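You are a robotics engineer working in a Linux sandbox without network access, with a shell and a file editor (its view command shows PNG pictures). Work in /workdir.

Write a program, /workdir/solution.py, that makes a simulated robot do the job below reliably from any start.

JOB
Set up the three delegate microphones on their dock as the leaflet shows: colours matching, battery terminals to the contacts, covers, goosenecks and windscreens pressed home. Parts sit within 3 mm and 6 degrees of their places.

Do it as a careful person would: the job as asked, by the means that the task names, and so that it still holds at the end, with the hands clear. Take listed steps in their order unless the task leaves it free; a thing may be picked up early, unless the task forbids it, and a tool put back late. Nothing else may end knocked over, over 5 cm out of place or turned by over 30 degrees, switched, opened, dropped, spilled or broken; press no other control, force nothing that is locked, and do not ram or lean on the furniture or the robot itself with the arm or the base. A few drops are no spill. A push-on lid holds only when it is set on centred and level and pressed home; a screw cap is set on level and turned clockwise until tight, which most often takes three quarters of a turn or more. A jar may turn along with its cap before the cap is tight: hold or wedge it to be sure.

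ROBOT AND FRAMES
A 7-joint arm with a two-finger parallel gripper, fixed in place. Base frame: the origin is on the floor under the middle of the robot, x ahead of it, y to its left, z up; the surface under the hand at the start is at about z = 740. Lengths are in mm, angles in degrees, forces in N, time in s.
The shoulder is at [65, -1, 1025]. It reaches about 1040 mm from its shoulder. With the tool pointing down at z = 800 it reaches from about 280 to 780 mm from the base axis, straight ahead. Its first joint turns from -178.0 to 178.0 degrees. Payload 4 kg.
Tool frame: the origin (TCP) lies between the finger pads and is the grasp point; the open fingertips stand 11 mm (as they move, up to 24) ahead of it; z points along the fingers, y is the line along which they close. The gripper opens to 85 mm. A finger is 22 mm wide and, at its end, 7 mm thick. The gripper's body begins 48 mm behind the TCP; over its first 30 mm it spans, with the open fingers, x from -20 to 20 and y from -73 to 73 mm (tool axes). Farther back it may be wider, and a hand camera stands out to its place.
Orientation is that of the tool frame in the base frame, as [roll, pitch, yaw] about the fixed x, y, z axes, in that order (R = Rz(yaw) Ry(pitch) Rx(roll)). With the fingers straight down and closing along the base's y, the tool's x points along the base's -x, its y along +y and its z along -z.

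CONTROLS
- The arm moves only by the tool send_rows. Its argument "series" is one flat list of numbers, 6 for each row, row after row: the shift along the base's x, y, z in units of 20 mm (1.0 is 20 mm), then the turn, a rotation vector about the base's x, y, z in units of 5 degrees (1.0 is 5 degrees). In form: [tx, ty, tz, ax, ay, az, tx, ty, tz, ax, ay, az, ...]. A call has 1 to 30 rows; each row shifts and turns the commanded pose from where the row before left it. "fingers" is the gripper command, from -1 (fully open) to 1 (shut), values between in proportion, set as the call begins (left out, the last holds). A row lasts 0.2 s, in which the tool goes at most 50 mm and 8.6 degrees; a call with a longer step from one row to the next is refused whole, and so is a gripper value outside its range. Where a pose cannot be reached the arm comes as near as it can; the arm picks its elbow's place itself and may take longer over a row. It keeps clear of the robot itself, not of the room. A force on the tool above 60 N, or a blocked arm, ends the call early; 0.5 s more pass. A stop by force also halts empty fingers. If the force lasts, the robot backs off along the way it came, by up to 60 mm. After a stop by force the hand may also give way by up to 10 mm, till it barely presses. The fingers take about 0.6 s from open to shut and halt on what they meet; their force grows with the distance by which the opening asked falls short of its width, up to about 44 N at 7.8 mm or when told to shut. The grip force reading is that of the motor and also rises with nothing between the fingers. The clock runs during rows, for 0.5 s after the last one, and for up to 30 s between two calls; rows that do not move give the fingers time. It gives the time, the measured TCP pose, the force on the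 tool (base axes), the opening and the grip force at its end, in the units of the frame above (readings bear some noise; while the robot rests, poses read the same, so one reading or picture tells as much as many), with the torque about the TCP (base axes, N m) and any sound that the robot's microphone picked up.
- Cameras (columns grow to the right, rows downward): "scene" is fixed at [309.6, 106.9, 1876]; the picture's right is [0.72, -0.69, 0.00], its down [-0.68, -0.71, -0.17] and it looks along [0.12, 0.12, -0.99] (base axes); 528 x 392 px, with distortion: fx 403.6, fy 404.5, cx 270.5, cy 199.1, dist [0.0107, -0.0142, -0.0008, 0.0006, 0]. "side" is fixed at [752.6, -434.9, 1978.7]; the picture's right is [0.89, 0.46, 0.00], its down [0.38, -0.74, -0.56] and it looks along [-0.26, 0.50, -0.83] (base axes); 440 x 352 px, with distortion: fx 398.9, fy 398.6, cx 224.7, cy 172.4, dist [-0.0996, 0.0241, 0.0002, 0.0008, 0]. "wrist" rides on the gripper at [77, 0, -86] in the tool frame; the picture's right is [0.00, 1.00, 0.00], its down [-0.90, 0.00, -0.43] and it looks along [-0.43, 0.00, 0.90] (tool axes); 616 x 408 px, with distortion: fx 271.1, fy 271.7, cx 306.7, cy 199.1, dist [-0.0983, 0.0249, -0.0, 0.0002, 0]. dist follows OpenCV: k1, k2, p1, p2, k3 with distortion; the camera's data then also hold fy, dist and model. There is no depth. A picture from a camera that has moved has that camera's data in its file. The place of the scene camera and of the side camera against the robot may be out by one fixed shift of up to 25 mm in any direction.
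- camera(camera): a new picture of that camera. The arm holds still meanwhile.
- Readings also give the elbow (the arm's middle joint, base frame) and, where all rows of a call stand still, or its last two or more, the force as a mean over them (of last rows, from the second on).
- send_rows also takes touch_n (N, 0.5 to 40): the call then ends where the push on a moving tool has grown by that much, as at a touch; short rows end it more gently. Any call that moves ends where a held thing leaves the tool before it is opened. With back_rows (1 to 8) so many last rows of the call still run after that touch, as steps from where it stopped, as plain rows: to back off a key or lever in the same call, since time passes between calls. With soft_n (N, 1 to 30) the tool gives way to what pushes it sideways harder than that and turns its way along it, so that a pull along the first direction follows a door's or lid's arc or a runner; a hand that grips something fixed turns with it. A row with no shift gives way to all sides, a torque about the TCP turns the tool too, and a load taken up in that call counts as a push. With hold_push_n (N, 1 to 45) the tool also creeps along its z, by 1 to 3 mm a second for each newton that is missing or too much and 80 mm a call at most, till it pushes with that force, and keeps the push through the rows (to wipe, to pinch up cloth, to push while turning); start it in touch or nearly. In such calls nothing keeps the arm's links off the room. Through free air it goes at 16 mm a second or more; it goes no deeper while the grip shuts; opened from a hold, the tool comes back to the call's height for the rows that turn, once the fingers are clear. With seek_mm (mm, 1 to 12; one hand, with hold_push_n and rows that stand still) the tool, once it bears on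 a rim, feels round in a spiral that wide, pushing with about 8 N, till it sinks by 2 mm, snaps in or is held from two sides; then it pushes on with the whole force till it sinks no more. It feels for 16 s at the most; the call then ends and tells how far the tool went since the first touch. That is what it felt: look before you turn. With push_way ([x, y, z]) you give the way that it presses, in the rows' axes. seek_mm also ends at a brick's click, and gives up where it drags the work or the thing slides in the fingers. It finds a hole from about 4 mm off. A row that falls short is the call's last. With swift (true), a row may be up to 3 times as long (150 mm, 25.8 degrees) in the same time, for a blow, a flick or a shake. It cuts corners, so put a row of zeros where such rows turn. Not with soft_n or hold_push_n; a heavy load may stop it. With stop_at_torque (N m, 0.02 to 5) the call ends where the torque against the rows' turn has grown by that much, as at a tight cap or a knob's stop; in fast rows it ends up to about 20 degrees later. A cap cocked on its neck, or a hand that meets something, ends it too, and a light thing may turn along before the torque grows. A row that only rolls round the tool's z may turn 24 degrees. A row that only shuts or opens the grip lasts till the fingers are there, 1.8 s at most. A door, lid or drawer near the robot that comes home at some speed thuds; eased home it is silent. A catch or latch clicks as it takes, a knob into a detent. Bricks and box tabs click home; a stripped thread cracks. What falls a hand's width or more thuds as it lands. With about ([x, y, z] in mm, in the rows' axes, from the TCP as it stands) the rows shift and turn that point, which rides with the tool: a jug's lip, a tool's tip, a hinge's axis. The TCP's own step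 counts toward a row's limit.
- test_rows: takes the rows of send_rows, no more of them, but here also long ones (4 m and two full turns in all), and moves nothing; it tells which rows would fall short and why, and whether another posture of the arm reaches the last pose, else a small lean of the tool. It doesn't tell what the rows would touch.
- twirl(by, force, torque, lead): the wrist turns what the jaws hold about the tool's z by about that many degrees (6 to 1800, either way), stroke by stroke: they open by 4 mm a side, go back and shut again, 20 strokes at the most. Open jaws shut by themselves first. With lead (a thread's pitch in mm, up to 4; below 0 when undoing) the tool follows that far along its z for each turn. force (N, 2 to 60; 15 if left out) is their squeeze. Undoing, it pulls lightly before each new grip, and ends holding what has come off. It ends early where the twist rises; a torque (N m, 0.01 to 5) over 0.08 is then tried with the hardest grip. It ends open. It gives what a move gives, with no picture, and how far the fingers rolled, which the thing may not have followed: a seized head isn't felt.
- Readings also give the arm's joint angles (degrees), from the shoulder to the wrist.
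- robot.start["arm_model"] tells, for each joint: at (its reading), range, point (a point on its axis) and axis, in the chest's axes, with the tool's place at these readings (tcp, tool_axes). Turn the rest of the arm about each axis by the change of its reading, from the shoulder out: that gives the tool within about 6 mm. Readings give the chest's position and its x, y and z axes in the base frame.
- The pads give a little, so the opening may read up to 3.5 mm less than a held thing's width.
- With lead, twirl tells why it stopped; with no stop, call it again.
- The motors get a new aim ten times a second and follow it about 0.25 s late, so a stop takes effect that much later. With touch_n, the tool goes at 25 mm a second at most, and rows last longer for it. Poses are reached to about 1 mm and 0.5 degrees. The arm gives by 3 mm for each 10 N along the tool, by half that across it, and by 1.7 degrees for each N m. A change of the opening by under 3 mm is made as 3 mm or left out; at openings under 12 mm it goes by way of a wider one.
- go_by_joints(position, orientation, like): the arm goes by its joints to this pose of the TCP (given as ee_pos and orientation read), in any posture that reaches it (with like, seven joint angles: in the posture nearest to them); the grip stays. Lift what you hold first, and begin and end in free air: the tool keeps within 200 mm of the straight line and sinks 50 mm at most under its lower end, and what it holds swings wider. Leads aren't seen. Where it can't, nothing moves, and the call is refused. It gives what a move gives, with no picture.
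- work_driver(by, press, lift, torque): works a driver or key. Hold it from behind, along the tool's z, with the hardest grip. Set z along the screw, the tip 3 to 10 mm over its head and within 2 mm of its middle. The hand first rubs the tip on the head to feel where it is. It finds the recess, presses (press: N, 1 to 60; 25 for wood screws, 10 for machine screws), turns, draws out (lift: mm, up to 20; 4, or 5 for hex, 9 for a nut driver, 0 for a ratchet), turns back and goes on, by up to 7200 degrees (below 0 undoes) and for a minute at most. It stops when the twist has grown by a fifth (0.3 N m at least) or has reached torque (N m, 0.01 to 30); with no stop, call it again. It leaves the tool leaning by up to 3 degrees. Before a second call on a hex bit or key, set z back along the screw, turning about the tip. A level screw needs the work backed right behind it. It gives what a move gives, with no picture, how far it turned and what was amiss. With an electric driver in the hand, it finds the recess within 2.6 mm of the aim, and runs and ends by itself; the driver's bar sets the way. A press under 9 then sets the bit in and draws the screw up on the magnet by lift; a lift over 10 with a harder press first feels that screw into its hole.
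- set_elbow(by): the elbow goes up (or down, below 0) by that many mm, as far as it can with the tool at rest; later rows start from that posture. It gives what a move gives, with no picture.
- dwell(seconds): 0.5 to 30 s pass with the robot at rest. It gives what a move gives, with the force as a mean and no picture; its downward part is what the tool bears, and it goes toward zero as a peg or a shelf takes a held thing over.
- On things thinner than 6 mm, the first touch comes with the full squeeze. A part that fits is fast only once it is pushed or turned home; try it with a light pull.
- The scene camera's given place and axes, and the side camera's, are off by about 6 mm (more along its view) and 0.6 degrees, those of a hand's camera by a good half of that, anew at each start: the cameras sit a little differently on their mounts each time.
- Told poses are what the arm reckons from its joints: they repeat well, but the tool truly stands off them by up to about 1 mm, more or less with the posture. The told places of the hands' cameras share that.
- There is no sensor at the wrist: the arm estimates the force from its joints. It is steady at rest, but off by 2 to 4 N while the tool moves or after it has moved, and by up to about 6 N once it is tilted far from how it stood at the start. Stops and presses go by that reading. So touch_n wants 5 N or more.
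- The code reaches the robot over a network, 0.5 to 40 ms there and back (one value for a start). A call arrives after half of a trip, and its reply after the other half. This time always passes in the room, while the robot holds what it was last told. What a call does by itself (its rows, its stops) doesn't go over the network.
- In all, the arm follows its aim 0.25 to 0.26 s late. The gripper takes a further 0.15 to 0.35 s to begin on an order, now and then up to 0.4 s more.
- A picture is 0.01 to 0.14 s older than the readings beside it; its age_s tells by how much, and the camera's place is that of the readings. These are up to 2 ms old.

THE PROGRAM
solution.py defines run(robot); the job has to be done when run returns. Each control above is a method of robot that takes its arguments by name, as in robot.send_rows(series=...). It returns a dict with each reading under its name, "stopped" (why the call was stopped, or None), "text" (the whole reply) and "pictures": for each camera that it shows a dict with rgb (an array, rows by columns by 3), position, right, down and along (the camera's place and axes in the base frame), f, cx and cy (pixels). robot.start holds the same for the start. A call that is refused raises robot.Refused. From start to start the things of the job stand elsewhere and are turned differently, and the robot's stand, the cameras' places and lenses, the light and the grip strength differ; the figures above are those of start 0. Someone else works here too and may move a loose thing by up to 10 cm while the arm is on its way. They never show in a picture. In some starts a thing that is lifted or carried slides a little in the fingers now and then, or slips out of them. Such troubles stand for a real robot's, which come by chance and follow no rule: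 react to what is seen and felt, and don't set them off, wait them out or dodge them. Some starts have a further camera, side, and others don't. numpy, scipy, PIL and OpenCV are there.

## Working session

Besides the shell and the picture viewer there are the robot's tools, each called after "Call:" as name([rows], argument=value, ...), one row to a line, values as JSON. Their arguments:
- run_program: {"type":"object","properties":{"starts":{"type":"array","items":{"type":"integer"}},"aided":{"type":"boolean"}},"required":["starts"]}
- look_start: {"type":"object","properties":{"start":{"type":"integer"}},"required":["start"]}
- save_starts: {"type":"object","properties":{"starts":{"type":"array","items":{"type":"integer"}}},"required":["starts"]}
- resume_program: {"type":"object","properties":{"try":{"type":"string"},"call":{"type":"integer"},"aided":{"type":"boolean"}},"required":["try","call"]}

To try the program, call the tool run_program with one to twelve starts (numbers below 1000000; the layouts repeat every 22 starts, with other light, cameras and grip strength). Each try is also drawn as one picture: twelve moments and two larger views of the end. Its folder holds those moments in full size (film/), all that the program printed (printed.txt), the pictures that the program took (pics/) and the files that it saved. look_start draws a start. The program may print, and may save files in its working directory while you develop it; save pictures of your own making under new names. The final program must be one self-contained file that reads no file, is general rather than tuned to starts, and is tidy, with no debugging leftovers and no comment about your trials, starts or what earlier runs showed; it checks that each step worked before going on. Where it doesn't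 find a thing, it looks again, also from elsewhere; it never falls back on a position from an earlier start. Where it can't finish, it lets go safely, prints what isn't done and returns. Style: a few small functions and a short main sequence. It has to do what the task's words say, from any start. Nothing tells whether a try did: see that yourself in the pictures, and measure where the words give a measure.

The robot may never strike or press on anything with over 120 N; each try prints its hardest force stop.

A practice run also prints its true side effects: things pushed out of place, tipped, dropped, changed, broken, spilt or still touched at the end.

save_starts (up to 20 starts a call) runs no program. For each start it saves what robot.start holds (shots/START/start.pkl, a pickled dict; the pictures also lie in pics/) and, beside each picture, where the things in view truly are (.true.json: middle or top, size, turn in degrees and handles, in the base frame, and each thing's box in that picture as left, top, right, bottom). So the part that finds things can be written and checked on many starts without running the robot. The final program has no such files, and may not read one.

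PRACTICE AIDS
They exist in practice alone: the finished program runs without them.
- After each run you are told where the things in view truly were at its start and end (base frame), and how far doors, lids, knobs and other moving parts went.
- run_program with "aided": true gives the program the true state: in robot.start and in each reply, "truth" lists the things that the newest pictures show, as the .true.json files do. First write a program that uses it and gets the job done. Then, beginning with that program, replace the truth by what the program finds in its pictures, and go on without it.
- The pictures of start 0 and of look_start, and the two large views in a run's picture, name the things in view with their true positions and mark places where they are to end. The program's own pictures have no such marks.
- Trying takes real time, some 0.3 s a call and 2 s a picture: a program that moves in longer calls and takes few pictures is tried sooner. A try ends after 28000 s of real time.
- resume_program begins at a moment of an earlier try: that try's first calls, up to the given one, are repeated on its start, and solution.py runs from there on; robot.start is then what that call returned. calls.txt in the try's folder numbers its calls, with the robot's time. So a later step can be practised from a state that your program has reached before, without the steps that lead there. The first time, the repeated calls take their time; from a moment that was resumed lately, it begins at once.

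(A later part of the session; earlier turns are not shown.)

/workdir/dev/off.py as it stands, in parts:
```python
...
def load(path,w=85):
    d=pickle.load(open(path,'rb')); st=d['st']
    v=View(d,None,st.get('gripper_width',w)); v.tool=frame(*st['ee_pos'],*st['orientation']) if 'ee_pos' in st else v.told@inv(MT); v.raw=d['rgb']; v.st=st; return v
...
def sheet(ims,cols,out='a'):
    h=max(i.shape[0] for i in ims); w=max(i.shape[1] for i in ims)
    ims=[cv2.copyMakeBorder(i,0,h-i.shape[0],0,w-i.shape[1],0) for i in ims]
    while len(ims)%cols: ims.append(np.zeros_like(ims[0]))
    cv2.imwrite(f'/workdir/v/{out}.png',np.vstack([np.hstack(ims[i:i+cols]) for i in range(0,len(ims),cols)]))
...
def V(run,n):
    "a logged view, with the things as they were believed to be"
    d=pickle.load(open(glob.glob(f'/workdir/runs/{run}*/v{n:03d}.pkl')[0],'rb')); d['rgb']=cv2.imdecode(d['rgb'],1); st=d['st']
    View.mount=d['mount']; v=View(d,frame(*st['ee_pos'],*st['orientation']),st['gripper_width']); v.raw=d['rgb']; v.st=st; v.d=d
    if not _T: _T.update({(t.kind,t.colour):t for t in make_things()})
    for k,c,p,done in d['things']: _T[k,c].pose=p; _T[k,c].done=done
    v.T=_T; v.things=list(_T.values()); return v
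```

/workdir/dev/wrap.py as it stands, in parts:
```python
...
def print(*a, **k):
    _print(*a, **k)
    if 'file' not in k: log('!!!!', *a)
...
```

```bash
cd /workdir; cat src/i_job.py; cat mk.sh; cat dev/wrap.py
```

```text
# ---------------------------------------------------------------- the job

def drag(arm, part, things):
    tool, shift = plan_drag(part, things)
    arm.grip(0)
    arm.travel(raised(tool, 30), things)
    if arm.feel_down(38):
        arm.follow([shift @ arm.pose], stride=4, touch_n=20)
        part.pose = shift @ part.pose
    arm.rise(45)


def take(arm, part, things, sure):
    """Plan a move, check the part's place from close by and pick it up; gives the move."""
    for _ in range(4):
        move, expected = plan(part, things), part.pose
        if move is NO_MOVE:
            drag(arm, part, things)
            raise Trouble('it had to be dragged into the open')
        arm.grip(move.grasp.opening)
        arm.travel(approach(move.grasp.tool), things)
        if not recognise(part, [arm.look()], things) and not sure:
            raise Trouble('it is not where it was')
        if norm(step_between(expected, part.pose)) < 8:
            break
    else:
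        raise Trouble('it does not show clearly')
    tool, pinch = part.pose @ inv(expected) @ move.grasp.tool, move.grasp.pinch
    part.origin = tool @ move.grasp.in_hand
    part.failed_grasps.append(tool)
    arm.follow([approach(tool)])
    if not arm.follow([tool], stride=5, touch_n=10) and norm(step_between(arm.pose, tool)) > 3:
        raise Trouble('the fingers met something')
    in_hand = squared(inv(arm.pose) @ part.origin, pinch)
    if part.kind == 'windscreen':
        arm.grip_lightly(pinch.width - 26 + FOAM_GRIP)
    else:
        arm.grip(0)
    if abs(arm.opening - pinch.width) > 4 or arm.opening < 1:
        raise Trouble('the fingers did not close on it')
    part.failed_grasps.pop()
    arm.hold(part, in_hand)
    arm.rise(25)
    return move


def check_grip(arm, view, things):
    """Fit the held part anew, for it may have slid between the pads; False if it does not show there."""
    part, pads, rated = arm.held, arm.pose @ frame(z=14), []
    others = besides(things, part, part.host)
    ways = [np.array([0, 0, -1])] + [np.array([0, 0, 1])] * (part.kind == 'windscreen')
    former_down = -part.pose[:3, :3] @ part.origin[2, :3]
    if angle(former_down, ways[0]) > 20:
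        ways.append(former_down)
    for shift in [np.zeros(3)] + [way * length for way in ways for length in (3, 6, 9, 12.5)]:
        guess = frame(*shift) @ part.pose
        pose, support = fit(part.gripped, [view], guess, (0.9, 0.6, 1, 0.4, 1, 0.4), others, pads, (6, 4, 3, 2, 1.5, 1.5))
        doubt = 0.05 * abs((inv(pads) @ pose @ inv(guess) @ pads)[0, 3]) + shift.any() * (0.2 if part.kind == 'plate' else 0.07)
        rated.append((support + 0.5 * likeness(part.gripped, [view], pose, others) - doubt, pose))
    score, pose = best_first(rated)[0]
    if score > 0.42:
        arm.hold(part, inv(arm.pose) @ pose)
    return score > 0.42 or part.kind == 'plate'  # seen edge on, a plate hardly shows


def sight(arm, host, things):
    """Fit the held part and its host in one picture, so that the camera's errors cancel; False if the host isn't there."""
    view = arm.look()
    if not check_grip(arm, view, things):
        raise Trouble('it does not show in the fingers')
    spread, axes = (2, 2, 0.7, 0.2, 0.2, 1), None
    if host.kind == 'gooseneck':
        spread, axes = (0.7, 0.7, 0.5, 0.7, 0.7, 0.1), host.pose
    pose, support = fit(host.shape, [view], host.pose, spread, besides(things, host, host.host), axes, (5, 3, 2, 1.5, 1.5))
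    if support > 0.42:
        host.pose = pose
    return support > 0.42


def slip_on(arm, part, things):
    """Lower a windscreen over its microphone. It is held so lightly that only a picture tells if it was pushed back."""
    for _ in range(2):
        expected = part.pose[2, 3] - 9.5
        with suppress(Trouble):
            arm.feel_down(9.5)
        if not check_grip(arm, arm.look(), things):
            raise Trouble('it was pushed out of the fingers')
        if part.pose[2, 3] > expected + 3:
            return


def hover(arm, move, things):
    """Carry the held part to just over its seat, and go after the seat if that has been moved.

    Gives the seat in the frame of the host.
    """
    host, local, sink = move.host, inv(move.host.pose) @ move.target, FITTINGS[arm.held.kind].sink
    arm.travel(raised(move.target, sink + 20) @ inv(arm.in_hand), things)
    if not sight(arm, host, things):
        stand = host if host.kind == 'rack' else things[0]
        track(stand, look_at(arm, stand.centre, things, 320), things)
        arm.travel(raised(host.pose @ local, sink + 20) @ inv(arm.in_hand), things)
        sight(arm, host, things)
    return local


def aside(count):
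    """Where to try for the count-th time: twice in the middle, then ever farther out, as seeds stand in a sunflower."""
    return frame(*apply(frame(yaw=137.5 * count), [1.15 * np.sqrt(max(0, count - 1)), 0, 0]))


def insert(arm, part, move, things):
    """Carry the part to its seat and lower it in, trying a little to each side if it lands on the rim."""
    fitting, host, local = FITTINGS[part.kind], move.host, hover(arm, move, things)
    for count in [part.insertions % 6] if part.kind == 'windscreen' else range(10):
        arm.follow([raised(host.pose @ local, fitting.sink + 6) @ inv(arm.in_hand)], stride=8)
        sight(arm, host, things)
        seat = host.pose @ local
        arm.bring(raised(seat @ aside(count), fitting.sink + 3))
        part.insertions += 1
        if part.kind == 'windscreen':
            slip_on(arm, part, things)
        else:
            arm.feel_down(part.pose[2, 3] - seat[2, 3] + 3)
        if part.pose[2, 3] - seat[2, 3] < fitting.entered:
            if not fitting.snaps or part.kind == 'windscreen' or arm.press():
                arm.release(5 if part.kind == 'battery' else 11)
                part.pose = seat
                return
        arm.rise(seat[2, 3] + fitting.sink + 5 - part.pose[2, 3])
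    raise Trouble('it does not go in')


def put_down(arm, pose, things):
    part = arm.held
    arm.travel(raised(pose, 22) @ inv(arm.in_hand), things)
    arm.feel_down(21 if part.kind == 'windscreen' else 24)
    arm.release(11)
    part.pose = pose


def free_hand(arm, things):
    """Put back what the fingers may still hold, and draw the hand clear."""
    if arm.held and arm.held.kind == 'windscreen' and not check_grip(arm, arm.look(), things):
        arm.held = None
    if arm.held:
        arm.rise(20)
        put_down(arm, arm.held.origin, things)
    else:
        arm.release(11)
    arm.grip(85)


def press_from_above(arm, part, things):
    """Press on the top of a seated part with the shut fingers; gives how far it then stands over its seat."""
    rated = touches(apply(part.pose, [0, 0, 2 * part.shape.half[2]]), besides(things, part, part.host, part.host.host))
    tool = best_first((rating - norm(step_between(arm.pose, tool)[3:]) / 200, tool) for rating, tool in rated)[0][1]
    arm.grip(0)
    arm.travel(raised(tool, 30), things)
    arm.feel_down(36)
    if FITTINGS[part.kind].snaps and arm.pose[2, 3] > tool[2, 3] - 3.5:
        arm.press()
    height = arm.pose[2, 3] - tool[2, 3]
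    arm.rise(45)
    return height


def is_home(arm, part, things):
    """Make sure of a part that has entered its seat: by its snap, by its height or, for a unit, by a picture."""
    if part.kind == 'unit':
        found = match(part.shape, [arm.look()], part.pose, (1.5,) * 6, around(part, things), 1)
        return found.support > 0.65 and norm(step_between(part.pose, found.pose)) < 3
    return arm.snapped or -3.5 < press_from_above(arm, part, things) < 2.8 or arm.snapped


def install(arm, part, things):
    """Get a part home; after any trouble, find it again and go on from where it lies."""
    tried_seat = False
    for _ in range(14):
        try:
            sure, arm.snapped = part.lost, False
            if part.lost:
                free_hand(arm, things)
                if not relocate(arm, part, things):
                    break
            seat = None if tried_seat else seat_under(part)
            tried_seat = seat is not None
            if tried_seat:
                part.pose = seat
            else:
                move = take(arm, part, things, sure)
                if move.host:
                    insert(arm, part, move, things)
                else:
                    put_down(arm, move.target, things)
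                if move.host is not part.host:
                    continue
            if not is_home(arm, part, things):
                raise Trouble('it is not home')
            part.done = True
            return
        except Trouble as trouble:
            print(f'{part}: {trouble}')
            part.lost = True
    raise Trouble(f'{part} could not be found or fitted')


def make_things():
    """The dock, the leaflet and the rack, then the parts in the order of the leaflet's steps."""
    things = {(kind, None): Thing(kind) for kind in ('dock', 'leaflet', 'rack')}
    for (kind, fitting), colour in itertools.product(FITTINGS.items(), COLOURS):
        things[kind, colour] = Thing(kind, colour, things[fitting.host, None if kind == 'unit' else colour])
    return list(things.values())


def run(robot):
    arm, things = Arm(robot), make_things()
    parts = [thing for thing in things if thing.host]
    try:
        survey(arm, things)
        for part in parts:
            install(arm, part, things)
    except (Trouble, robot.Refused) as trouble:
        print(f'Stopped: {trouble}')
        with suppress(Trouble, robot.Refused):
            free_hand(arm, things)
    with suppress(Trouble, robot.Refused):
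        arm.rise(max(0, 1050 - arm.pose[2, 3]))
    missing = [str(part) for part in parts if not part.done]
    print('Not done: ' + ', '.join(missing) if missing else 'All three microphones are set up.')
#!/bin/bash
# mk.sh: final build; mk.sh dev [extra files]: with logging
cd /workdir; if [ "$1" = dev ]; then shift; cat src/*.py dev/wrap.py "$@" > solution.py; else cat src/*.py > solution.py; fi; python -c "import ast;ast.parse(open('solution.py').read())"; wc -l solution.py


# ======== development logging
import pickle, time, traceback, warnings; warnings.simplefilter('ignore', UserWarning)
_log = open('log.txt', 'w'); _n = [0, 0]; _arm = []; _things = []
np.set_printoptions(suppress=True, linewidth=250, precision=2)
def six(T): return np.round(np.r_[T[:3, 3], Rotation.from_matrix(T[:3, :3]).as_euler('xyz', degrees=True)], 1).tolist()
def log(*a): print(*a, file=_log, flush=True)
def _r(v, n=1): return np.round(np.array(v, float), n).tolist()
class Spy:
    def __init__(s, robot): s.robot = robot; s.start = robot.start; s.Refused = robot.Refused
    def __getattr__(s, name):
        def call(**kw):
            st = getattr(s.robot, name)(**kw); _n[0] += 1
            if name == 'camera':
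                d = dict(st['pictures'][kw['camera']]); a = _arm[0]; d['st'] = {k: v for k, v in a.state.items() if k not in ('pictures', 'truth')}
                d['mount'] = View.mount; d['things'] = [(t.kind, t.colour, t.pose, t.done) for t in _things]; d['held'] = a.held and (a.held.kind, a.held.colour); d['truth'] = st.get('truth')
                d['rgb'] = cv2.imencode('.png', d['rgb'])[1]
                _n[1] += 1; pickle.dump(d, open(f'v{_n[1]:03d}.pkl', 'wb')); log(f'  #{_n[0]} LOOK v{_n[1]}')
            else:
                rows = np.reshape(kw.pop('series', []), (-1, 6))
                log(f'  #{_n[0]} {name[:4]} n{len(rows)} d{_r(rows.sum(0)[:3] * 20)} {kw} t{st["t"]} p{st["ee_pos"]}{st["orientation"]} F{st["force"]} w{st["gripper_width"]}/{st["finger_force"]} q{np.round(st["joint angles"]).astype(int).tolist()}', (st['stopped'] or '')[:90], st.get('heard', ''))
            return st
        return call
def _wrap(name, before=None, after=None, owner=None):
    f = getattr(owner, name) if owner else globals()[name]
    def g(*a, **k):
        if before: before(*a, **k)
        r = f(*a, **k)
        if after: after(r, *a, **k)
        return r
    setattr(owner, name, g) if owner else globals().__setitem__(name, g)
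_depth = [0]
_wrap('__init__', after=lambda r, a, robot: _arm.append(a), owner=Arm)
_wrap('make_things', after=lambda r: _things.extend(r))
def _m(f): return '%.2f/%.2f %s' % (f.score, f.support, np.round(six(f.pose)).astype(int).tolist())
_wrap('search', after=lambda r, th, *a, **k: th.found_at is None and log('  SEARCH', th, [_m(f) for f in best_first(r)[:2]]))
_wrap('candidates', after=lambda r, th, *a: log('  CAND', th, [_m(f) for f in r[:3]], 'cpu %.0f' % time.process_time()))
_wrap('relocate', lambda a, p, t: log('RELOCATE', p, six(p.pose)), lambda r, a, p, t: log('  RELOCATED', r, six(p.pose)))
_last = {}
_wrap('match', after=lambda r, *a, **k: _last.update(match=r))
_wrap('recognise', lambda p, *a: _last.update(pose=p.pose), lambda r, p, *a: log('  RECOG', p, r, '%.2f' % _last['match'].support, 'moved', _r(step_between(_last['pose'], p.pose))))
_wrap('best_first', after=lambda r, *a: _last.update(best=r))
_wrap('check_grip', lambda a, *x: _last.update(pose=a.held.pose), lambda r, a, *x: log('  GRIP', a.held, r, 'score %.2f sup %.2f' % (_last['best'][0][0], _last['best'][0][0]), 'moved', _r(step_between(_last['pose'], a.held.pose))))
_wrap('sight', lambda a, h, t: _last.update(host=h.pose), lambda r, a, h, t: log('  HOST', r, 'moved', _r(step_between(_last['host'], h.pose))))
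_wrap('track', lambda s, *a: _last.update(stand=s.pose), lambda r, s, *a: log('  TRACK', s, 'moved', _r(step_between(_last['stand'], s.pose))))
_wrap('plan_drag', after=lambda r, p, t: log('  DRAG', p, six(r[0]), _r(r[1][:2, 3])))
_wrap('press_from_above', after=lambda r, a, p, t: log('  HEIGHT', p, '%.1f' % r))
_wrap('is_home', after=lambda r, a, p, t: log('  HOME', p, r, '%.2f' % _last['match'].support if p.kind == 'unit' else ''))
_wrap('put_down', before=lambda a, pose, t: log('  PUTDOWN', a.held, six(pose)))
_wrap('calibrate', after=lambda r, d, v: log('CALIB %.2f' % r, six(View.mount), six(d.pose)))
_wrap('plan', after=lambda m, p, t: log('PLAN', p, 'NONE') if m is NO_MOVE else log('PLAN', p, 'cost %.1f' % m.cost, m.host or 'STAGE', 'axis', m.grasp.pinch.axis, m.grasp.pinch.centre, 'open', m.grasp.opening, 'tool', six(m.grasp.tool), '->', six(m.target @ inv(m.grasp.in_hand))))
_wrap('bring', after=lambda r, a, pose: log('  BROUGHT miss', _r(step_between(a.held.pose, pose), 2)), owner=Arm)
def _felt(r, a, *x, **k):
    if a.held and a.held.host: log('  FELT', a.held, r, 'off seat', _r(a.held.pose[:3, 3] - seats(a.held)[0][:3, 3]))
_wrap('feel_down', after=_felt, owner=Arm)
_wrap('press', after=lambda r, a: log('  PRESSED', r), owner=Arm)
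_wrap('install', before=lambda a, p, t: log('=====', p, 'call', _n[0], 'cpu %.0f' % time.process_time()))
_print = print
def print(*a, **k):
    _print(*a, **k)
    if 'file' not in k: log('!!!!', *a)
_run = run
def run(robot):
    try: _run(Spy(robot))
    except Exception: print(traceback.format_exc()[-1500:])
    pickle.dump([(t.kind, t.colour, t.pose, t.done) for t in _things], open('end.pkl', 'wb'))
```

```bash
cd /workdir; cat dev/lg.py; python dev/lg.py 016_start50 'windscreen .blue' -q | cut -c1-260 | head -70
```

```text
# lg.py run 'section regex' [max lines]: compact log of one part
import sys,re,glob
f=glob.glob(f'/workdir/runs/{sys.argv[1]}*/log.txt')[0]; on=False; out=[]
for l in open(f):
    if l.startswith('====='): on=bool(re.search(sys.argv[2],l))
    if not on: continue
    l=re.sub(r' t[\d.]+ p',' p',l.rstrip()); l=re.sub(r' q\[[^\]]*\]','',l) if '-q' not in sys.argv else l
    l=l.replace('send ','').replace(' {}','').replace(', ',',').replace('np.float64','').replace("'fingers': ",'f').replace("'touch_n': ",'T').replace('stopped in row','STOP').replace('the held thing left the tool','LEFT').replace('the force on the tool changed by as much as touch_n','touch')
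    l=re.sub(r'(\.\d\d)\d+',r'\1',l); l=re.sub(r'; the comm.*?(thud|snap|$)',r' \1',l); l=re.sub(r'(-?\d+)\.0\b',r'\1',l).replace('-0,','0,').replace('-0]','0]')
    if '-s' in sys.argv and re.match(r'\s+#\d+ (n|set_)',l) and not re.search('STOP|thud|snap|{',l): continue
    out.append(l.strip()[:170])
a,b=[int(x) for x in (next((x for x in sys.argv[3:] if ':' in x),'0:999')).split(':')]
print('\n'.join(out[a:b]))
===== windscreen (blue) call 523 cpu 205
PLAN windscreen (blue) cost 3.6 gooseneck (blue) axis 1 (0,0,18.5) open 46 tool [592.7,-31.1,766.7,180,0,23.1] -> [576,282.7,935.5,-119.4,89.8,-28.1]
#524 n1 d[0,0,0] {f-0.08} p[514.1,366.4,1015.6][-180,0,-29.9] F[-1.5,2.3,-1] w46.4/0.1 q[42,40,6,54,-4,86,-66]
#525 n24 d[78.6,-397.5,-183.9] p[593.1,-31.5,831.7][-179.9,-0.2,22.9] F[0.2,1.6,-0.7] w46.4/0.1 q[-6,43,-5,85,4,52,23]
#526 LOOK v93
RECOG windscreen (blue) True 0.39 moved [0.1,-0.2,0.2,0,0,-0.3]
#527 n1 d[-0.3,0.3,0.3] p[592,-30.7,831.9][179.7,0.1,22.9] F[-0.7,1.8,-1.3] w46.4/0 q[-6,43,-5,85,4,52,23]
#528 n13 d[0.8,-0.5,-64.9] {T10} p[593.3,-31,766.4][-179.9,0,22.9] F[-0.2,1.7,0.8] w46.4/0 q[-6,49,-4,87,5,44,23]
#529 n1 d[0,0,0] {f0.43} p[593.4,-31.1,766.7][-179.9,0,22.9] F[-0.4,1.4,1.3] w22.4/1.4 q[-6,49,-4,87,5,44,23]
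#530 n1 d[0,0,0] {f0.24} p[593.3,-31.1,766.7][-179.9,0,22.9] F[-0.6,1.5,0.5] w32/0 q[-6,49,-4,87,5,44,23]
#531 n1 d[0,0,0] {f0.43} p[593.3,-31.1,766.7][-179.9,0,22.9] F[-0.6,1.6,0.5] w24.4/0.6 q[-6,49,-4,87,5,44,23]
#532 n2 d[0,0,25] p[593.8,-30.6,792.6][-179.9,-0.1,22.9] F[-0.1,2.1,0.2] w24.4/0.8 q[-6,46,-5,86,4,47,23]
DROP windscreen (blue) carry
#533 n8 d[-82.4,58.9,47.4] p[511,27.4,839.8][-168.6,5.9,7.8] F[-0.9,0.5,-0.3] w24.4/0.1 q[-8,39,-7,94,-7,55,14]
#534 n3 d[-38.2,36.8,13.4] {f0.14} p[472.7,65.3,853.5][-162.7,11.5,0.1] F[-1.1,1.5,0.4] w36.4/0.1 q[-9,37,-9,98,-14,58,9]  thud
#535 n2 d[0,0,0] p[472.6,64.9,853.5][-162.5,11.4,0.1] F[-1.1,0.9,1.1] w36.4/0.2 q[-9,37,-9,98,-14,58,9]
#536 n1 d[0,0,0] {f0.43} p[472.6,64.9,853.5][-162.5,11.4,0.1] F[-1.2,0.9,1.1] w24.4/0.1 q[-9,37,-9,98,-14,58,9]
!!!! windscreen (blue): forced drop
#537 LOOK v94
GRIP windscreen (blue) False score 0.29 sup 0.29 moved [0,0,0,0,0,0]
#538 n1 d[0,0,0] {f0.16} p[472.6,64.9,853.5][-162.5,11.4,0.1] F[-1.3,0.9,1.2] w35.2/0 q[-9,37,-9,98,-14,58,9]
#539 n5 d[4.7,-7.5,63.4] p[477.9,57.1,916.3][-162.6,11.4,0.1] F[-0.7,1.3,-0.1] w35.2/0.1 q[-10,32,-9,93,-13,68,7]
#540 n1 d[0,0,0] {f-1} p[477.4,57.3,916.1][-162.6,11.4,0.1] F[-0.6,1.9,-0.8] w85.2/0.1 q[-10,32,-9,93,-13,68,7]
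RELOCATE windscreen (blue) [487.8,69.2,837.8,-55.6,69.3,122.7]
#541 n30 d[-26.5,45.1,9.1] p[451.6,102.8,924.5][179.9,0.1,119.3] F[-0.9,1.1,0.4] w85.2/0.1 q[-10,25,-35,104,17,56,88]
#542 n2 d[0,0,0] p[451.4,102.8,924.2][180,0.1,119.2] F[-0.6,1,0.2] w85.2/0.1 q[-10,25,-35,104,17,56,88]
#543 LOOK v95
#544 n19 d[1.4,-36.5,4.7] p[452.8,65.6,929][179.8,-19.9,9.8] F[-1.4,1.5,-0.8] w85.2/0 q[1,10,-9,125,4,26,-4]
#545 LOOK v96
#546 n19 d[10,-34.1,-3.8] p[463,31.4,925][-180,-0.2,-100.5] F[0.4,1.4,-0.3] w85.2/0 q[16,21,16,105,-6,55,-98]
#547 LOOK v97
CAND windscreen (blue) ['0.27/0.35 [386,127,873,-11,88,-56]','0.20/0.27 [391,112,846,-3,15,43]','0.19/0.28 [393,114,845,2,9,-141]'] cpu 224
#548 n9 d[-65.3,44.6,103.6] p[397.3,76.1,1028.4][-179.8,0.1,-91.3] F[-1.1,2.1,-0.7] w85.2/0.1 q[24,6,12,103,-2,70,-102]
#549 LOOK v98
#550 n19 d[-14.9,32.7,3.9] p[383.1,108.6,1033][179.8,-19.8,18.8] F[0,1.7,0.8] w85.2/0.1 q[27,-8,8,120,2,48,-2]
#551 LOOK v99
#552 n19 d[-8.3,35.5,-4.4] p[374.7,143.9,1028][-179.9,-0.3,128.6] F[-0.2,1.2,-0.7] w85.2/0.2 q[30,7,7,103,-1,71,106]
#553 LOOK v100
CAND windscreen (blue) ['0.23/0.32 [365,100,752,-7,-8,-150]','0.23/0.31 [365,100,750,2,10,-12]','0.23/0.31 [365,100,751,-8,9,-67]'] cpu 243
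#554 n30 d[-352.1,305.7,95.2] p[22.3,449.8,1123.2][176,-13.6,18.7] F[-0.1,1.5,-0.6] w85.2/0.1 q[91,22,-21,68,21,96,-92]
#555 n4 d[-42.4,3.4,6.8] p[-20,453,1129.6][180,-15,9.9] F[-1.9,2.3,-0.7] w85.2/0 q[90,25,-34,66,28,98,-109]
#556 LOOK v101
#557 n13 d[193.5,-7.2,0.4] p[173,446.1,1130.7][179.7,-14.9,-14.3] F[-2,0.6,-0.7] w85.2/0.2 q[71,23,-24,65,24,98,-106]
#558 LOOK v102
#559 n13 d[173.8,-86.5,-0.7] p[347.1,359.6,1128.9][-179.8,-15.1,-38.5] F[-2.2,0.8,0.3] w85.2/0 q[52,22,-14,66,20,96,-103]
#560 LOOK v103
#561 n13 d[122.2,-149.7,1.1] p[469.6,209.5,1130.2][-179.9,-14.9,-63.1] F[-0.5,0.2,0.4] w85.2/0.1 q[32,22,-7,66,17,95,-101]
#562 LOOK v104
#563 n13 d[49.8,-186.6,-0.2] p[519,23.2,1130.1][179.7,-15,-86.7] F[-0.1,1.9,0.3] w85.2/0 q[14,21,3,66,14,95,-98]
#564 LOOK v105
#565 n13 d[-30.8,-191.3,-0.1] p[488.5,-167.5,1130][-179.5,-14.9,-111.6] F[0.3,2.3,-0.8] w85.2/0 q[-3,21,14,67,10,93,-95]
#566 LOOK v106
#567 n13 d[-107.3,-161.8,0] p[381.4,-328.8,1130][179.9,-14.8,-135.8] F[-1,1,-0.8] w85.2/0 q[-23,22,21,67,7,94,-92]
#568 LOOK v107
#569 n13 d[-164.1,-103.5,0] p[217.4,-432.4,1130.3][179.8,-15.1,-159.8] F[-2.4,1.1,-1.3] w85.2/0.1 q[-42,22,31,67,4,93,-89]
#570 LOOK v108
CAND windscreen (blue) ['0.25/0.32 [331,151,752,127,87,-8]','0.24/0.29 [36,447,753,1,90,-139]','0.18/0.25 [162,306,753,-25,90,-68]'] cpu 265
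#571 n30 d[105.6,532.3,-224.1] p[322,100,905.7][-179.8,-0.1,-82.1] F[0.5,-1.3,-1] w85.2/0.1 q[15,9,-7,127,2,44,-105]
#572 n1 d[0,0,0] p[322.4,99.7,905.9][-179.8,-0.1,-82.2] F[0.5,-1.4,-0.9] w85.2/0 q[14,9,-7,127,2,44,-105]
#573 LOOK v109
#574 n19 d[-8.6,36.1,4] p[313.8,135.1,910.6][179.7,-20,28.3] F[0.4,1.4,-0.9] w85.2/0.1 q[12,-2,-16,143,-2,19,2]
#575 LOOK v110
#576 n19 d[-24.7,28.2,-4.4] p[289.7,163.9,905.7][-179.8,-0.1,138.2] F[-1.5,1,-0.5] w85.2/0 q[9,11,-30,126,8,45,94]
#577 LOOK v111
CAND windscreen (blue) ['0.28/0.63 [96,224,753,-25,90,156]','0.24/0.30 [255,72,845,-170,57,-166]','0.22/0.28 [270,58,843,13,79,101]'] cpu 283
#578 n24 d[-248.4,49.8,2.3] p[60.7,219.4,907.7][179.7,0,-169.7] F[-0.5,1.2,0.1] w85.2/0.1 q[34,3,-56,135,3,43,98]
#579 set_ n0 d[0,0,0] {'by': 200} p[60.6,219.7,907.8][179.8,-0.1,-169.7] F[-0.6,1.4,0.1] w85.2/0.1 q[34,3,-56,135,3,43,98]
#580 n6 d[-19.3,-6,0.2] p[60.6,219.6,907.8][179.8,-0.1,-169.7] F[-0.6,1.4,0.1] w85.2/0.1 q[34,3,-56,135,3,43,98]
#581 set_ n0 d[0,0,0] {'by': 200} p[60.6,219.7,907.8][179.8,-0.1,-169.7] F[-0.6,1.5,0.3] w85.2/0.1 q[34,3,-56,135,3,43,98]
#582 n6 d[-19.3,-6,0.2] p[60.6,219.6,907.8][179.8,-0.1,-169.7] F[-0.7,1.5,0.2] w85.2/0.1 q[34,3,-56,135,3,43,98]
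```

```bash
cd /workdir; python dev/lg.py 016_start53 'gooseneck .red' -s | cut -c1-230 | head -50
```

```text
===== gooseneck (red) call 358 cpu 171
PLAN gooseneck (red) NONE
!!!! gooseneck (red): there is no way to take it
#359 n1 d[0,0,0] {f0.29} p[597.2,208.6,872.9][-179.8,1,40.4] F[-0.2,0.8,0.3] w29.4/0
#361 n1 d[0,0,0] {f-1} p[597.3,208.4,938.4][-179.8,1,40.4] F[1.2,0.6,-1.4] w85.1/0.1
RELOCATE gooseneck (red) [82.2,1090.1,754.3,0,0,-132.5]
#363 LOOK v55
#365 LOOK v56
#367 LOOK v57
TRACK rack moved [0,0,0,0,0,0]
CAND gooseneck (red) ['0.02/0.05 [87,1088,756,3,1,-132]','0.00/0.00 [511,385,775,0,0,-50]','0.00/0.00 [511,385,783,0,0,-50]'] cpu 175
#369 LOOK v58
#371 LOOK v59
#373 LOOK v60
#375 LOOK v61
#377 LOOK v62
#379 LOOK v63
#381 LOOK v64
#383 LOOK v65
CAND gooseneck (red) ['0.92/0.75 [745,85,753,0,0,-40]','0.92/0.75 [745,85,753,0,0,50]','0.92/0.75 [745,85,753,0,0,-84]'] cpu 190
#385 LOOK v66
#387 LOOK v67
#389 LOOK v68
CAND gooseneck (red) ['0.89/0.75 [744,87,754,0,0,110]','0.88/0.74 [744,87,754,0,0,-79]','0.87/0.73 [744,86,754,0,0,136]'] cpu 233
RELOCATED True [743.5,86.7,754.5,0.3,0.2,110.1]
PLAN gooseneck (red) cost 0.9 unit (red) axis 1 (0,0,153) open 29.7 tool [742.3,85.5,922.9,179.9,-10,50.1] -> [509.5,383.6,943.6,-179.9,-10.2,30.2]
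#390 n1 d[0,0,0] {f0.30} p[679,146.1,1067.9][-179.7,0.1,117.3] F[0.6,0.5,-0.9] w29.1/0
#392 LOOK v69
RECOG gooseneck (red) True 0.74 moved [-0.2,0.1,0,0,0,-4.2]
#394 n13 d[2.3,2.1,-64.2] {T10} p[742.1,86.2,923.5][-179.8,-10,46] F[0.9,-0.1,2.6] w29.1/0.1
#395 n1 d[0,0,0] {f1} p[742.2,86.1,923.5][-179.8,-10,46] F[0.9,0.1,2.7] w9.9/45.2
DROP gooseneck (red) rise
#397 n3 d[0,0,12.5] {f0.48} p[741.6,86.1,948.6][-179.8,-9.9,46] F[0.6,0.9,0.4] w21.8/0.1
#399 n1 d[0,0,0] {f1} p[741.6,86.1,948.4][-179.7,-9.9,46] F[0.6,1,0.2] w0/36
!!!! gooseneck (red): forced drop
#400 n1 d[0,0,0] {f0.74} p[741.6,86.1,948.4][-179.7,-9.9,46] F[0.5,0.9,0.4] w10.9/0.1
#402 n1 d[0,0,0] {f-1} p[739,82.9,1012.8][-179.7,-9.9,46] F[0.7,0.1,1.6] w84.8/0
RELOCATE gooseneck (red) [741.9,87.2,779.6,-0.2,-0.5,-134]
#404 LOOK v70
#406 LOOK v71
#408 LOOK v72
CAND gooseneck (red) ['0.98/0.81 [743,88,754,0,0,-176]','0.98/0.80 [743,88,754,0,0,2]','0.98/0.80 [743,88,754,0,0,28]'] cpu 248
RELOCATED True [743.4,88,754.5,0,-0.2,-176]
PLAN gooseneck (red) cost 0.8 unit (red) axis 1 (0,0,153) open 29.7 tool [741.3,87.8,923,-180,-10,4] -> [509.5,383.6,943.6,-179.9,-10,30.2]
#409 n1 d[0,0,0] {f0.30} p[725.8,14.5,1001.5][-179.9,0.2,-102.9] F[0.2,2.1,0.8] w29.1/0.1
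#411 LOOK v73
RECOG gooseneck (red) True 0.83 moved [-0.1,0.3,0,0,0,-1.9]
#413 n13 d[3.3,-0.2,-64.7] {T10} p[741.8,88,922.6][-180,-10.2,2.1] F[1.4,2,1.8] w29.1/0.2
#414 n1 d[0,0,0] {f1} p[741.8,88,922.6][-180,-10.2,2.1] F[1.4,2,1.8] w9.9/45.2
#417 LOOK v74
```

```bash
cd /workdir; grep -n -E 'SEARCH|CALIB' runs/016_start53*/log.txt | cut -c1-200; python dev/lg.py 016_start50 'windscreen .blue' -q 70:110| cut -c1-260; grep -m3 -n '#578\|#580' runs/016_start50*/log.txt | cut -c1-400; grep -n -E '^ *(578|580) ' runs/016_start50*/calls.txt | cut -c1-400
```

```text
21:  SEARCH dock ['1.00/0.79 [529, 274, 740, 0, 0, -50]', '1.00/0.79 [529, 274, 740, 0, 0, -50]']
29:CALIB 0.74 [-0.3, -0.6, -0.9, 0.2, 0.0, 0.1] [527.4, 276.4, 740.3, -0.0, -0.0, -49.6]
30:  SEARCH leaflet ['0.68/0.78 [655, 321, 739, 0, 0, -47]', '0.61/0.71 [656, 321, 740, 0, 0, -47]']
31:  SEARCH rack ['0.49/0.57 [16, 1059, 740, 0, 0, -132]', '0.49/0.57 [16, 1059, 740, 0, 0, 48]']
32:  SEARCH unit (red) ['0.87/0.70 [390, 426, 741, 0, 0, 131]', '0.87/0.70 [390, 426, 741, 0, 0, 131]']
33:  SEARCH unit (green) ['0.77/0.72 [113, 603, 740, 0, 0, -164]', '0.77/0.71 [113, 603, 740, 0, 0, -164]']
34:  SEARCH unit (blue) ['0.66/0.62 [402, 627, 740, 0, 0, -33]', '0.66/0.62 [402, 627, 740, 0, 0, -33]']
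35:  SEARCH battery (red) ['0.75/0.70 [383, 209, 740, 0, 0, -98]', '0.75/0.69 [383, 209, 740, 0, 0, -98]']
36:  SEARCH battery (green) ['0.63/0.65 [590, 43, 740, 0, 0, -174]', '0.63/0.65 [590, 43, 740, 0, 0, -174]']
37:  SEARCH battery (blue) ['0.63/0.65 [590, 43, 740, 0, 0, -174]', '0.63/0.65 [590, 43, 740, 0, 0, -174]']
38:  SEARCH cover (red) ['1.02/0.77 [310, 270, 741, 0, 0, -54]', '1.02/0.77 [310, 270, 741, 0, 0, 126]']
39:  SEARCH cover (green) ['0.55/0.52 [204, 256, 740, 0, 0, 31]', '0.55/0.52 [204, 256, 740, 0, 0, -149]']
40:  SEARCH cover (blue) ['0.96/0.77 [428, 115, 740, 0, 0, 100]', '0.96/0.77 [428, 115, 740, 0, 0, -80]']
41:  SEARCH windscreen (red) ['0.94/0.66 [469, 19, 753, -174, 90, -106]', '0.93/0.65 [469, 19, 753, -174, 90, -106]']
42:  SEARCH windscreen (green) ['0.95/0.82 [941, 184, 753, 52, 90, -23]', '0.94/0.81 [941, 184, 753, 44, 90, -32]']
43:  SEARCH windscreen (blue) ['0.90/0.64 [536, -36, 753, 164, 90, 156]', '0.90/0.64 [536, -36, 753, 166, 90, 158]']
#583 set_ n0 d[0,0,0] {'by': 200} p[60.6,219.7,907.8][179.8,-0.1,-169.7] F[-0.5,1.4,0.2] w85.2/0.2 q[34,3,-56,135,3,43,98]
!!!! windscreen (blue): a place is out of reach
#584 n1 d[0,0,0] {f-1} p[60.6,219.6,907.8][179.8,-0.1,-169.7] F[-0.6,1.3,0.3] w85.2/0.1 q[34,3,-56,135,3,43,98]
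#585 n5 d[0.1,-0.1,65] p[60.2,219.5,972.6][179.7,-0.1,-169.7] F[-1,1.3,0.3] w85.2/0.1 q[32,-10,-48,127,-9,60,115]
#586 n1 d[0,0,0] {f-1} p[60.4,219.3,972.9][179.8,-0.1,-169.7] F[-1.1,1,0.7] w85.2/0.1 q[32,-10,-48,127,-9,60,115]
RELOCATE windscreen (blue) [487.8,69.2,837.8,-55.6,69.3,122.7]
#587 n30 d[390.5,-116.9,-47.7] p[451.4,102.5,925.9][-179.8,0.2,119.8] F[-0.9,1.5,0.6] w85.2/0 q[-1,23,-21,104,10,55,95]
#588 LOOK v112
#589 n19 d[1.4,-36.2,3] p[452.5,66,929.3][-179.8,-20.1,9.5] F[-1.8,1.5,0.4] w85.2/0.1 q[11,9,2,125,-2,25,2]
#590 LOOK v113
#591 n20 d[10.3,-34.5,-4.1] p[462.9,32.1,924.6][179.6,-0.2,-100.4] F[-0.1,1,1.3] w85.2/0 q[24,22,26,105,-11,56,-93]
#592 LOOK v114
CAND windscreen (blue) ['0.29/0.38 [385,127,872,-7,88,-52]','0.22/0.28 [401,111,872,172,26,-32]','0.20/0.28 [381,115,830,11,24,12]'] cpu 301
#593 n9 d[-65.6,43.5,103.8] p[397.7,74.8,1028.4][-179.8,0.1,-91.5] F[-0.4,0.4,0.1] w85.2/0 q[33,6,24,104,-3,70,-100]
#594 LOOK v115
#595 n19 d[-15.7,33.6,3.7] p[381.9,109.3,1031.3][-179.9,-19.9,18.7] F[-0.2,1.8,-0.3] w85.2/0 q[38,-8,17,120,4,48,-4]
#596 LOOK v116
#597 n19 d[-7.5,34.4,-2.9] p[374.6,143.5,1028.7][-180,0.1,128.6] F[-0.4,1.9,0] w85.2/0.1 q[46,6,24,103,-3,71,108]
#598 LOOK v117
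CAND windscreen (blue) ['0.27/0.72 [64,402,753,-153,90,163]','0.20/0.27 [294,149,760,174,84,174]','0.19/0.26 [302,163,756,16,54,-20]'] cpu 319
#599 n27 d[-333.9,234,-120.7] p[40.5,377.2,908][-179.9,0,-162.6] F[0.1,1.7,-0.5] w85.2/0.1 q[86,20,-9,111,4,50,100]
#600 LOOK v118
#601 n19 d[35.9,-5.4,3.7] p[76.3,372.1,911.7][179.6,-20,87.5] F[-1.2,2.1,0.1] w85.2/0 q[96,8,10,131,-3,21,3]
#602 LOOK v119
#603 n19 d[36.2,2.2,-3.7] p[112.6,374.3,908.7][-180,-0.2,-22.4] F[-0.6,1,0.3] w85.2/0 q[96,20,19,112,-8,50,-96]
#604 LOOK v120
CAND windscreen (blue) ['0.38/0.50 [-246,97,753,-2,90,24]','0.18/0.32 [184,212,782,-119,89,-62]','0.17/0.26 [199,222,787,-8,36,154]'] cpu 335
#605 n28 d[-317.5,-239.9,-0.7] p[-204.7,134.3,908.4][-179.7,0,49.9] F[-0.5,1.7,-1.5] w85.2/0 q[98,56,-102,123,56,80,-172]
#606 set_ n0 d[0,0,0] {'by': 200} p[-204.7,134.3,908.4][-179.7,0,49.9] F[-0.5,1.8,-1.7] w85.2/0.1 q[98,56,-102,123,56,80,-172]
#607 LOOK v121
#608 n19 d[-8.7,-35,3.3] p[-208,115.7,910][-172.6,-5.8,105.5] F[0.5,1,-0.9] w85.2/0.1 q[107,71,-121,132,65,98,-140]
#609 set_ n0 d[0,0,0] {'by': 200} p[-208,115.8,910.1][-172.6,-5.8,105.4] F[0.5,1,-0.9] w85.2/0.1 q[107,71,-121,132,65,98,-140]
#610 n12 d[-5.4,-16.5,1.6] p[-208,115.8,910.1][-172.6,-5.8,105.4] F[0.6,1.1,-0.9] w85.2/0 q[107,71,-121,132,65,98,-140]
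#611 set_ n0 d[0,0,0] {'by': 200} p[-208,115.8,910.1][-172.6,-5.8,105.4] F[0.5,1.3,-0.9] w85.2/0 q[107,71,-121,132,65,98,-140]
#612 n12 d[-5.4,-16.5,1.6] p[-208,115.8,910.1][-172.6,-5.8,105.4] F[0.3,1.1,-0.9] w85.2/0.1 q[107,71,-121,132,65,98,-140]
#613 set_ n0 d[0,0,0] {'by': 200} p[-208,115.8,910.1][-172.6,-5.8,105.4] F[0.5,1,-0.8] w85.2/0 q[107,71,-121,132,65,98,-140]
!!!! windscreen (blue): a place is out of reach
#614 n1 d[0,0,0] {f-1} p[-208,115.8,910.1][-172.6,-5.8,105.4] F[0.5,1.1,-0.8] w85.2/0 q[107,71,-121,132,65,98,-140]
#615 n5 d[3.8,-1.6,64.7] p[-208,115.8,910.1][-172.6,-5.8,105.4] F[0.5,1.1,-0.9] w85.2/0.1 q[107,71,-121,132,65,98,-140]
#616 n1 d[0,0,0] {f-1} p[-208,115.8,910.1][-172.6,-5.8,105.4] F[0.3,0.9,-0.9] w85.2/0.1 q[107,71,-121,132,65,98,-140]
837:  #578 send n24 d[-248.4, 49.8, 2.3] {} t1226.4 p[60.7, 219.4, 907.7][179.7, 0.0, -169.7] F[-0.5, 1.2, 0.1] w85.2/0.1 q[34, 3, -56, 135, 3, 43, 98]  
839:  #580 send n6 d[-19.3, -6.0, 0.2] {} t1228.3 p[60.6, 219.6, 907.8][179.8, -0.1, -169.7] F[-0.6, 1.4, 0.1] w85.2/0.1 q[34, 3, -56, 135, 3, 43, 98]  
578:578 1226.4 s send_rows
580:580 1228.3 s send_rows
```

```bash
cd /workdir; cat dev/off.py; ls dev; ls runs/016_start53*/ | head -20
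```

```text
# offline helpers: load the program's parts and saved pictures
import glob,pickle,sys,time
exec(''.join(open(f).read() for f in sorted(glob.glob('/workdir/src/*.py'))))
MT=np.eye(4); MT[:3,:3]=np.array([[0,1,0],[-.9023,0,-.4311],[-.4311,0,.9023]]).T; MT[:3,3]=[76.9,0,-86.7]
def load(path,w=85):
    d=pickle.load(open(path,'rb')); st=d['st']
    v=View(d,None,st.get('gripper_width',w)); v.tool=frame(*st['ee_pos'],*st['orientation']) if 'ee_pos' in st else v.told@inv(MT); v.raw=d['rgb']; v.st=st; return v
def L(run,name,w=85): return load(glob.glob(f'/workdir/runs/{run}/x_{name}.pkl')[0],w)
def draw(v,items,others=(),sc=3,crop=None,hand=False,text=''):
    im=cv2.resize(v.raw[...,::-1],None,fx=sc,fy=sc,interpolation=cv2.INTER_CUBIC)
    allp=[]
    for th,pose in items:
        line=outline(th.shape,v,inv(v.camera)@pose,[o for o in others if o is not th])
        for p,pa in zip(line.pixels,line.paints):
            q=np.round((p+.5)*sc-.5).astype(int); cv2.circle(im,(int(q[0]),int(q[1])),1 if sc>2 else 0,(0,255,255) if pa<8 else (255,255,0),-1)
        allp.append(line.pixels)
    if hand:
        g=np.mgrid[0:v.size[1]:1,0:v.size[0]:1][::-1].reshape(2,-1).T
        flat=cv2.undistortPoints(((g-v.middle)/v.focal).reshape(-1,1,2),np.eye(3),v.lens)[:,0]
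        P=apply(v.camera,np.c_[flat,np.ones(len(flat))]*400)
        m=v.hidden(P,[]).reshape(v.size[1],v.size[0]).astype('u1')
        cs,_=cv2.findContours(cv2.resize(m,None,fx=sc,fy=sc,interpolation=0),cv2.RETR_LIST,cv2.CHAIN_APPROX_NONE); cv2.drawContours(im,cs,-1,(0,0,255),1)
    if crop:
        p=np.concatenate(allp); c=((p.min(0)+p.max(0))/2 if len(p) else v.middle)*sc; c=np.clip(c,crop/2,np.array(im.shape[1::-1])-crop/2).astype(int)
        im=im[c[1]-crop//2:c[1]+crop//2,c[0]-crop//2:c[0]+crop//2].copy()
    cv2.putText(im,text,(4,14),0,.5,(255,255,255),3); cv2.putText(im,text,(4,14),0,.5,(0,0,0),1)
    return im
def sheet(ims,cols,out='a'):
    h=max(i.shape[0] for i in ims); w=max(i.shape[1] for i in ims)
    ims=[cv2.copyMakeBorder(i,0,h-i.shape[0],0,w-i.shape[1],0) for i in ims]
    while len(ims)%cols: ims.append(np.zeros_like(ims[0]))
    cv2.imwrite(f'/workdir/v/{out}.png',np.vstack([np.hstack(ims[i:i+cols]) for i in range(0,len(ims),cols)]))
def six(T): return np.round(np.r_[T[:3,3],Rotation.from_matrix(T[:3,:3]).as_euler('xyz',degrees=True)],2)
np.set_printoptions(suppress=True,linewidth=200,precision=2)
def ortho(v,T,w,h,s,text=''):
    "rectified picture of the plane z=0 of frame T, w x h mm, s px/mm, with 5 mm ticks"
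    g=np.mgrid[0:int(h*s),0:int(w*s)].astype(float); P=np.stack([(g[1]+.5)/s-w/2,h/2-(g[0]+.5)/s,0*g[0]],-1)
    uv=v.project(apply(T,P)).astype('f4'); im=cv2.remap(np.ascontiguousarray(v.raw[...,::-1]),uv,None,cv2.INTER_CUBIC)
    for k in range(-40,41):
        c=(0,0,255) if k==0 else (0,255,255); l=12 if k%2==0 else 6; x=int((w/2+5*k)*s); y=int((h/2+5*k)*s)
        cv2.line(im,(x,0),(x,l),c); cv2.line(im,(0,y),(l,y),c); cv2.line(im,(x,im.shape[0]),(x,im.shape[0]-l),c); cv2.line(im,(im.shape[1],y),(im.shape[1]-l,y),c)
    cv2.putText(im,text,(14,26),0,.5,(255,255,255),1); return im
_T={}
def V(run,n):
    "a logged view, with the things as they were believed to be"
    d=pickle.load(open(glob.glob(f'/workdir/runs/{run}*/v{n:03d}.pkl')[0],'rb')); d['rgb']=cv2.imdecode(d['rgb'],1); st=d['st']
    View.mount=d['mount']; v=View(d,frame(*st['ee_pos'],*st['orientation']),st['gripper_width']); v.raw=d['rgb']; v.st=st; v.d=d
    if not _T: _T.update({(t.kind,t.colour):t for t in make_things()})
    for k,c,p,done in d['things']: _T[k,c].pose=p; _T[k,c].done=done
    v.T=_T; v.things=list(_T.values()); return v
Q.pkl
b1.py
b2.py
b3.py
base0.py
c1.py
cal.pkl
core0.py
d1.py
d2.py
d3.py
dims.py
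drop.py
e1.py
e2.py
e3.py
e4.py
e5.py
g2.py
g3.py
goon.py
gr.py
gv.py
h1.py
h2.py
h3.py
h4.py
inv0.pkl
inv1.pkl
inv10.pkl
inv11.pkl
inv12.pkl
inv13.pkl
inv14.pkl
inv15.pkl
inv16.pkl
inv17.pkl
inv18.pkl
inv19.pkl
inv2.pkl
inv20.pkl
inv21.pkl
inv3.pkl
inv4.pkl
inv5.pkl
inv6.pkl
inv7.pkl
inv8.pkl
inv9.pkl
k1.py
k2.py
lg.py
m1.py
m2.py
m3.py
m4.py
meas.py
mont.py
off.py
ov.sh
p1.py
p2.py
p3.py
rect.py
slide.py
slips.py
state.py
sv.py
t1.py
t10.py
t11.py
t2.py
t3.py
t4.py
t5.py
t6.py
t7.py
t8.py
t9.py
tr.py
wrap.py
ws.py
calls.txt
end.pkl
film
film.png
log.txt
pics
printed.txt
solution.py
v001.pkl
v002.pkl
v003.pkl
v004.pkl
v005.pkl
v006.pkl
v007.pkl
v008.pkl
v009.pkl
v010.pkl
v011.pkl
v012.pkl
```

```bash
cd /workdir; cat > /tmp/s.py <<'E'
exec(open('/workdir/dev/off.py').read())
ims=[]
for n in range(1,7):
    v=V('016_start53',n); ims.append(v.raw[...,::-1].copy())
sheet(ims,3)
E
python /tmp/s.py; python - <<'E'
import json,glob,numpy as np
# extents of things over all layouts
import collections
P=collections.defaultdict(list)
for f in sorted(glob.glob('/workdir/shots/*/*.true.json')+glob.glob('/workdir/shots/*/*/*.true.json')):
    d=json.load(open(f))
    print(f, type(d), (list(d.keys()) if isinstance(d,dict) else d[0])); break
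E
```

```text
/workdir/shots/0/pics/000_scene.true.json <class 'dict'> ['time_s', 'things']
```

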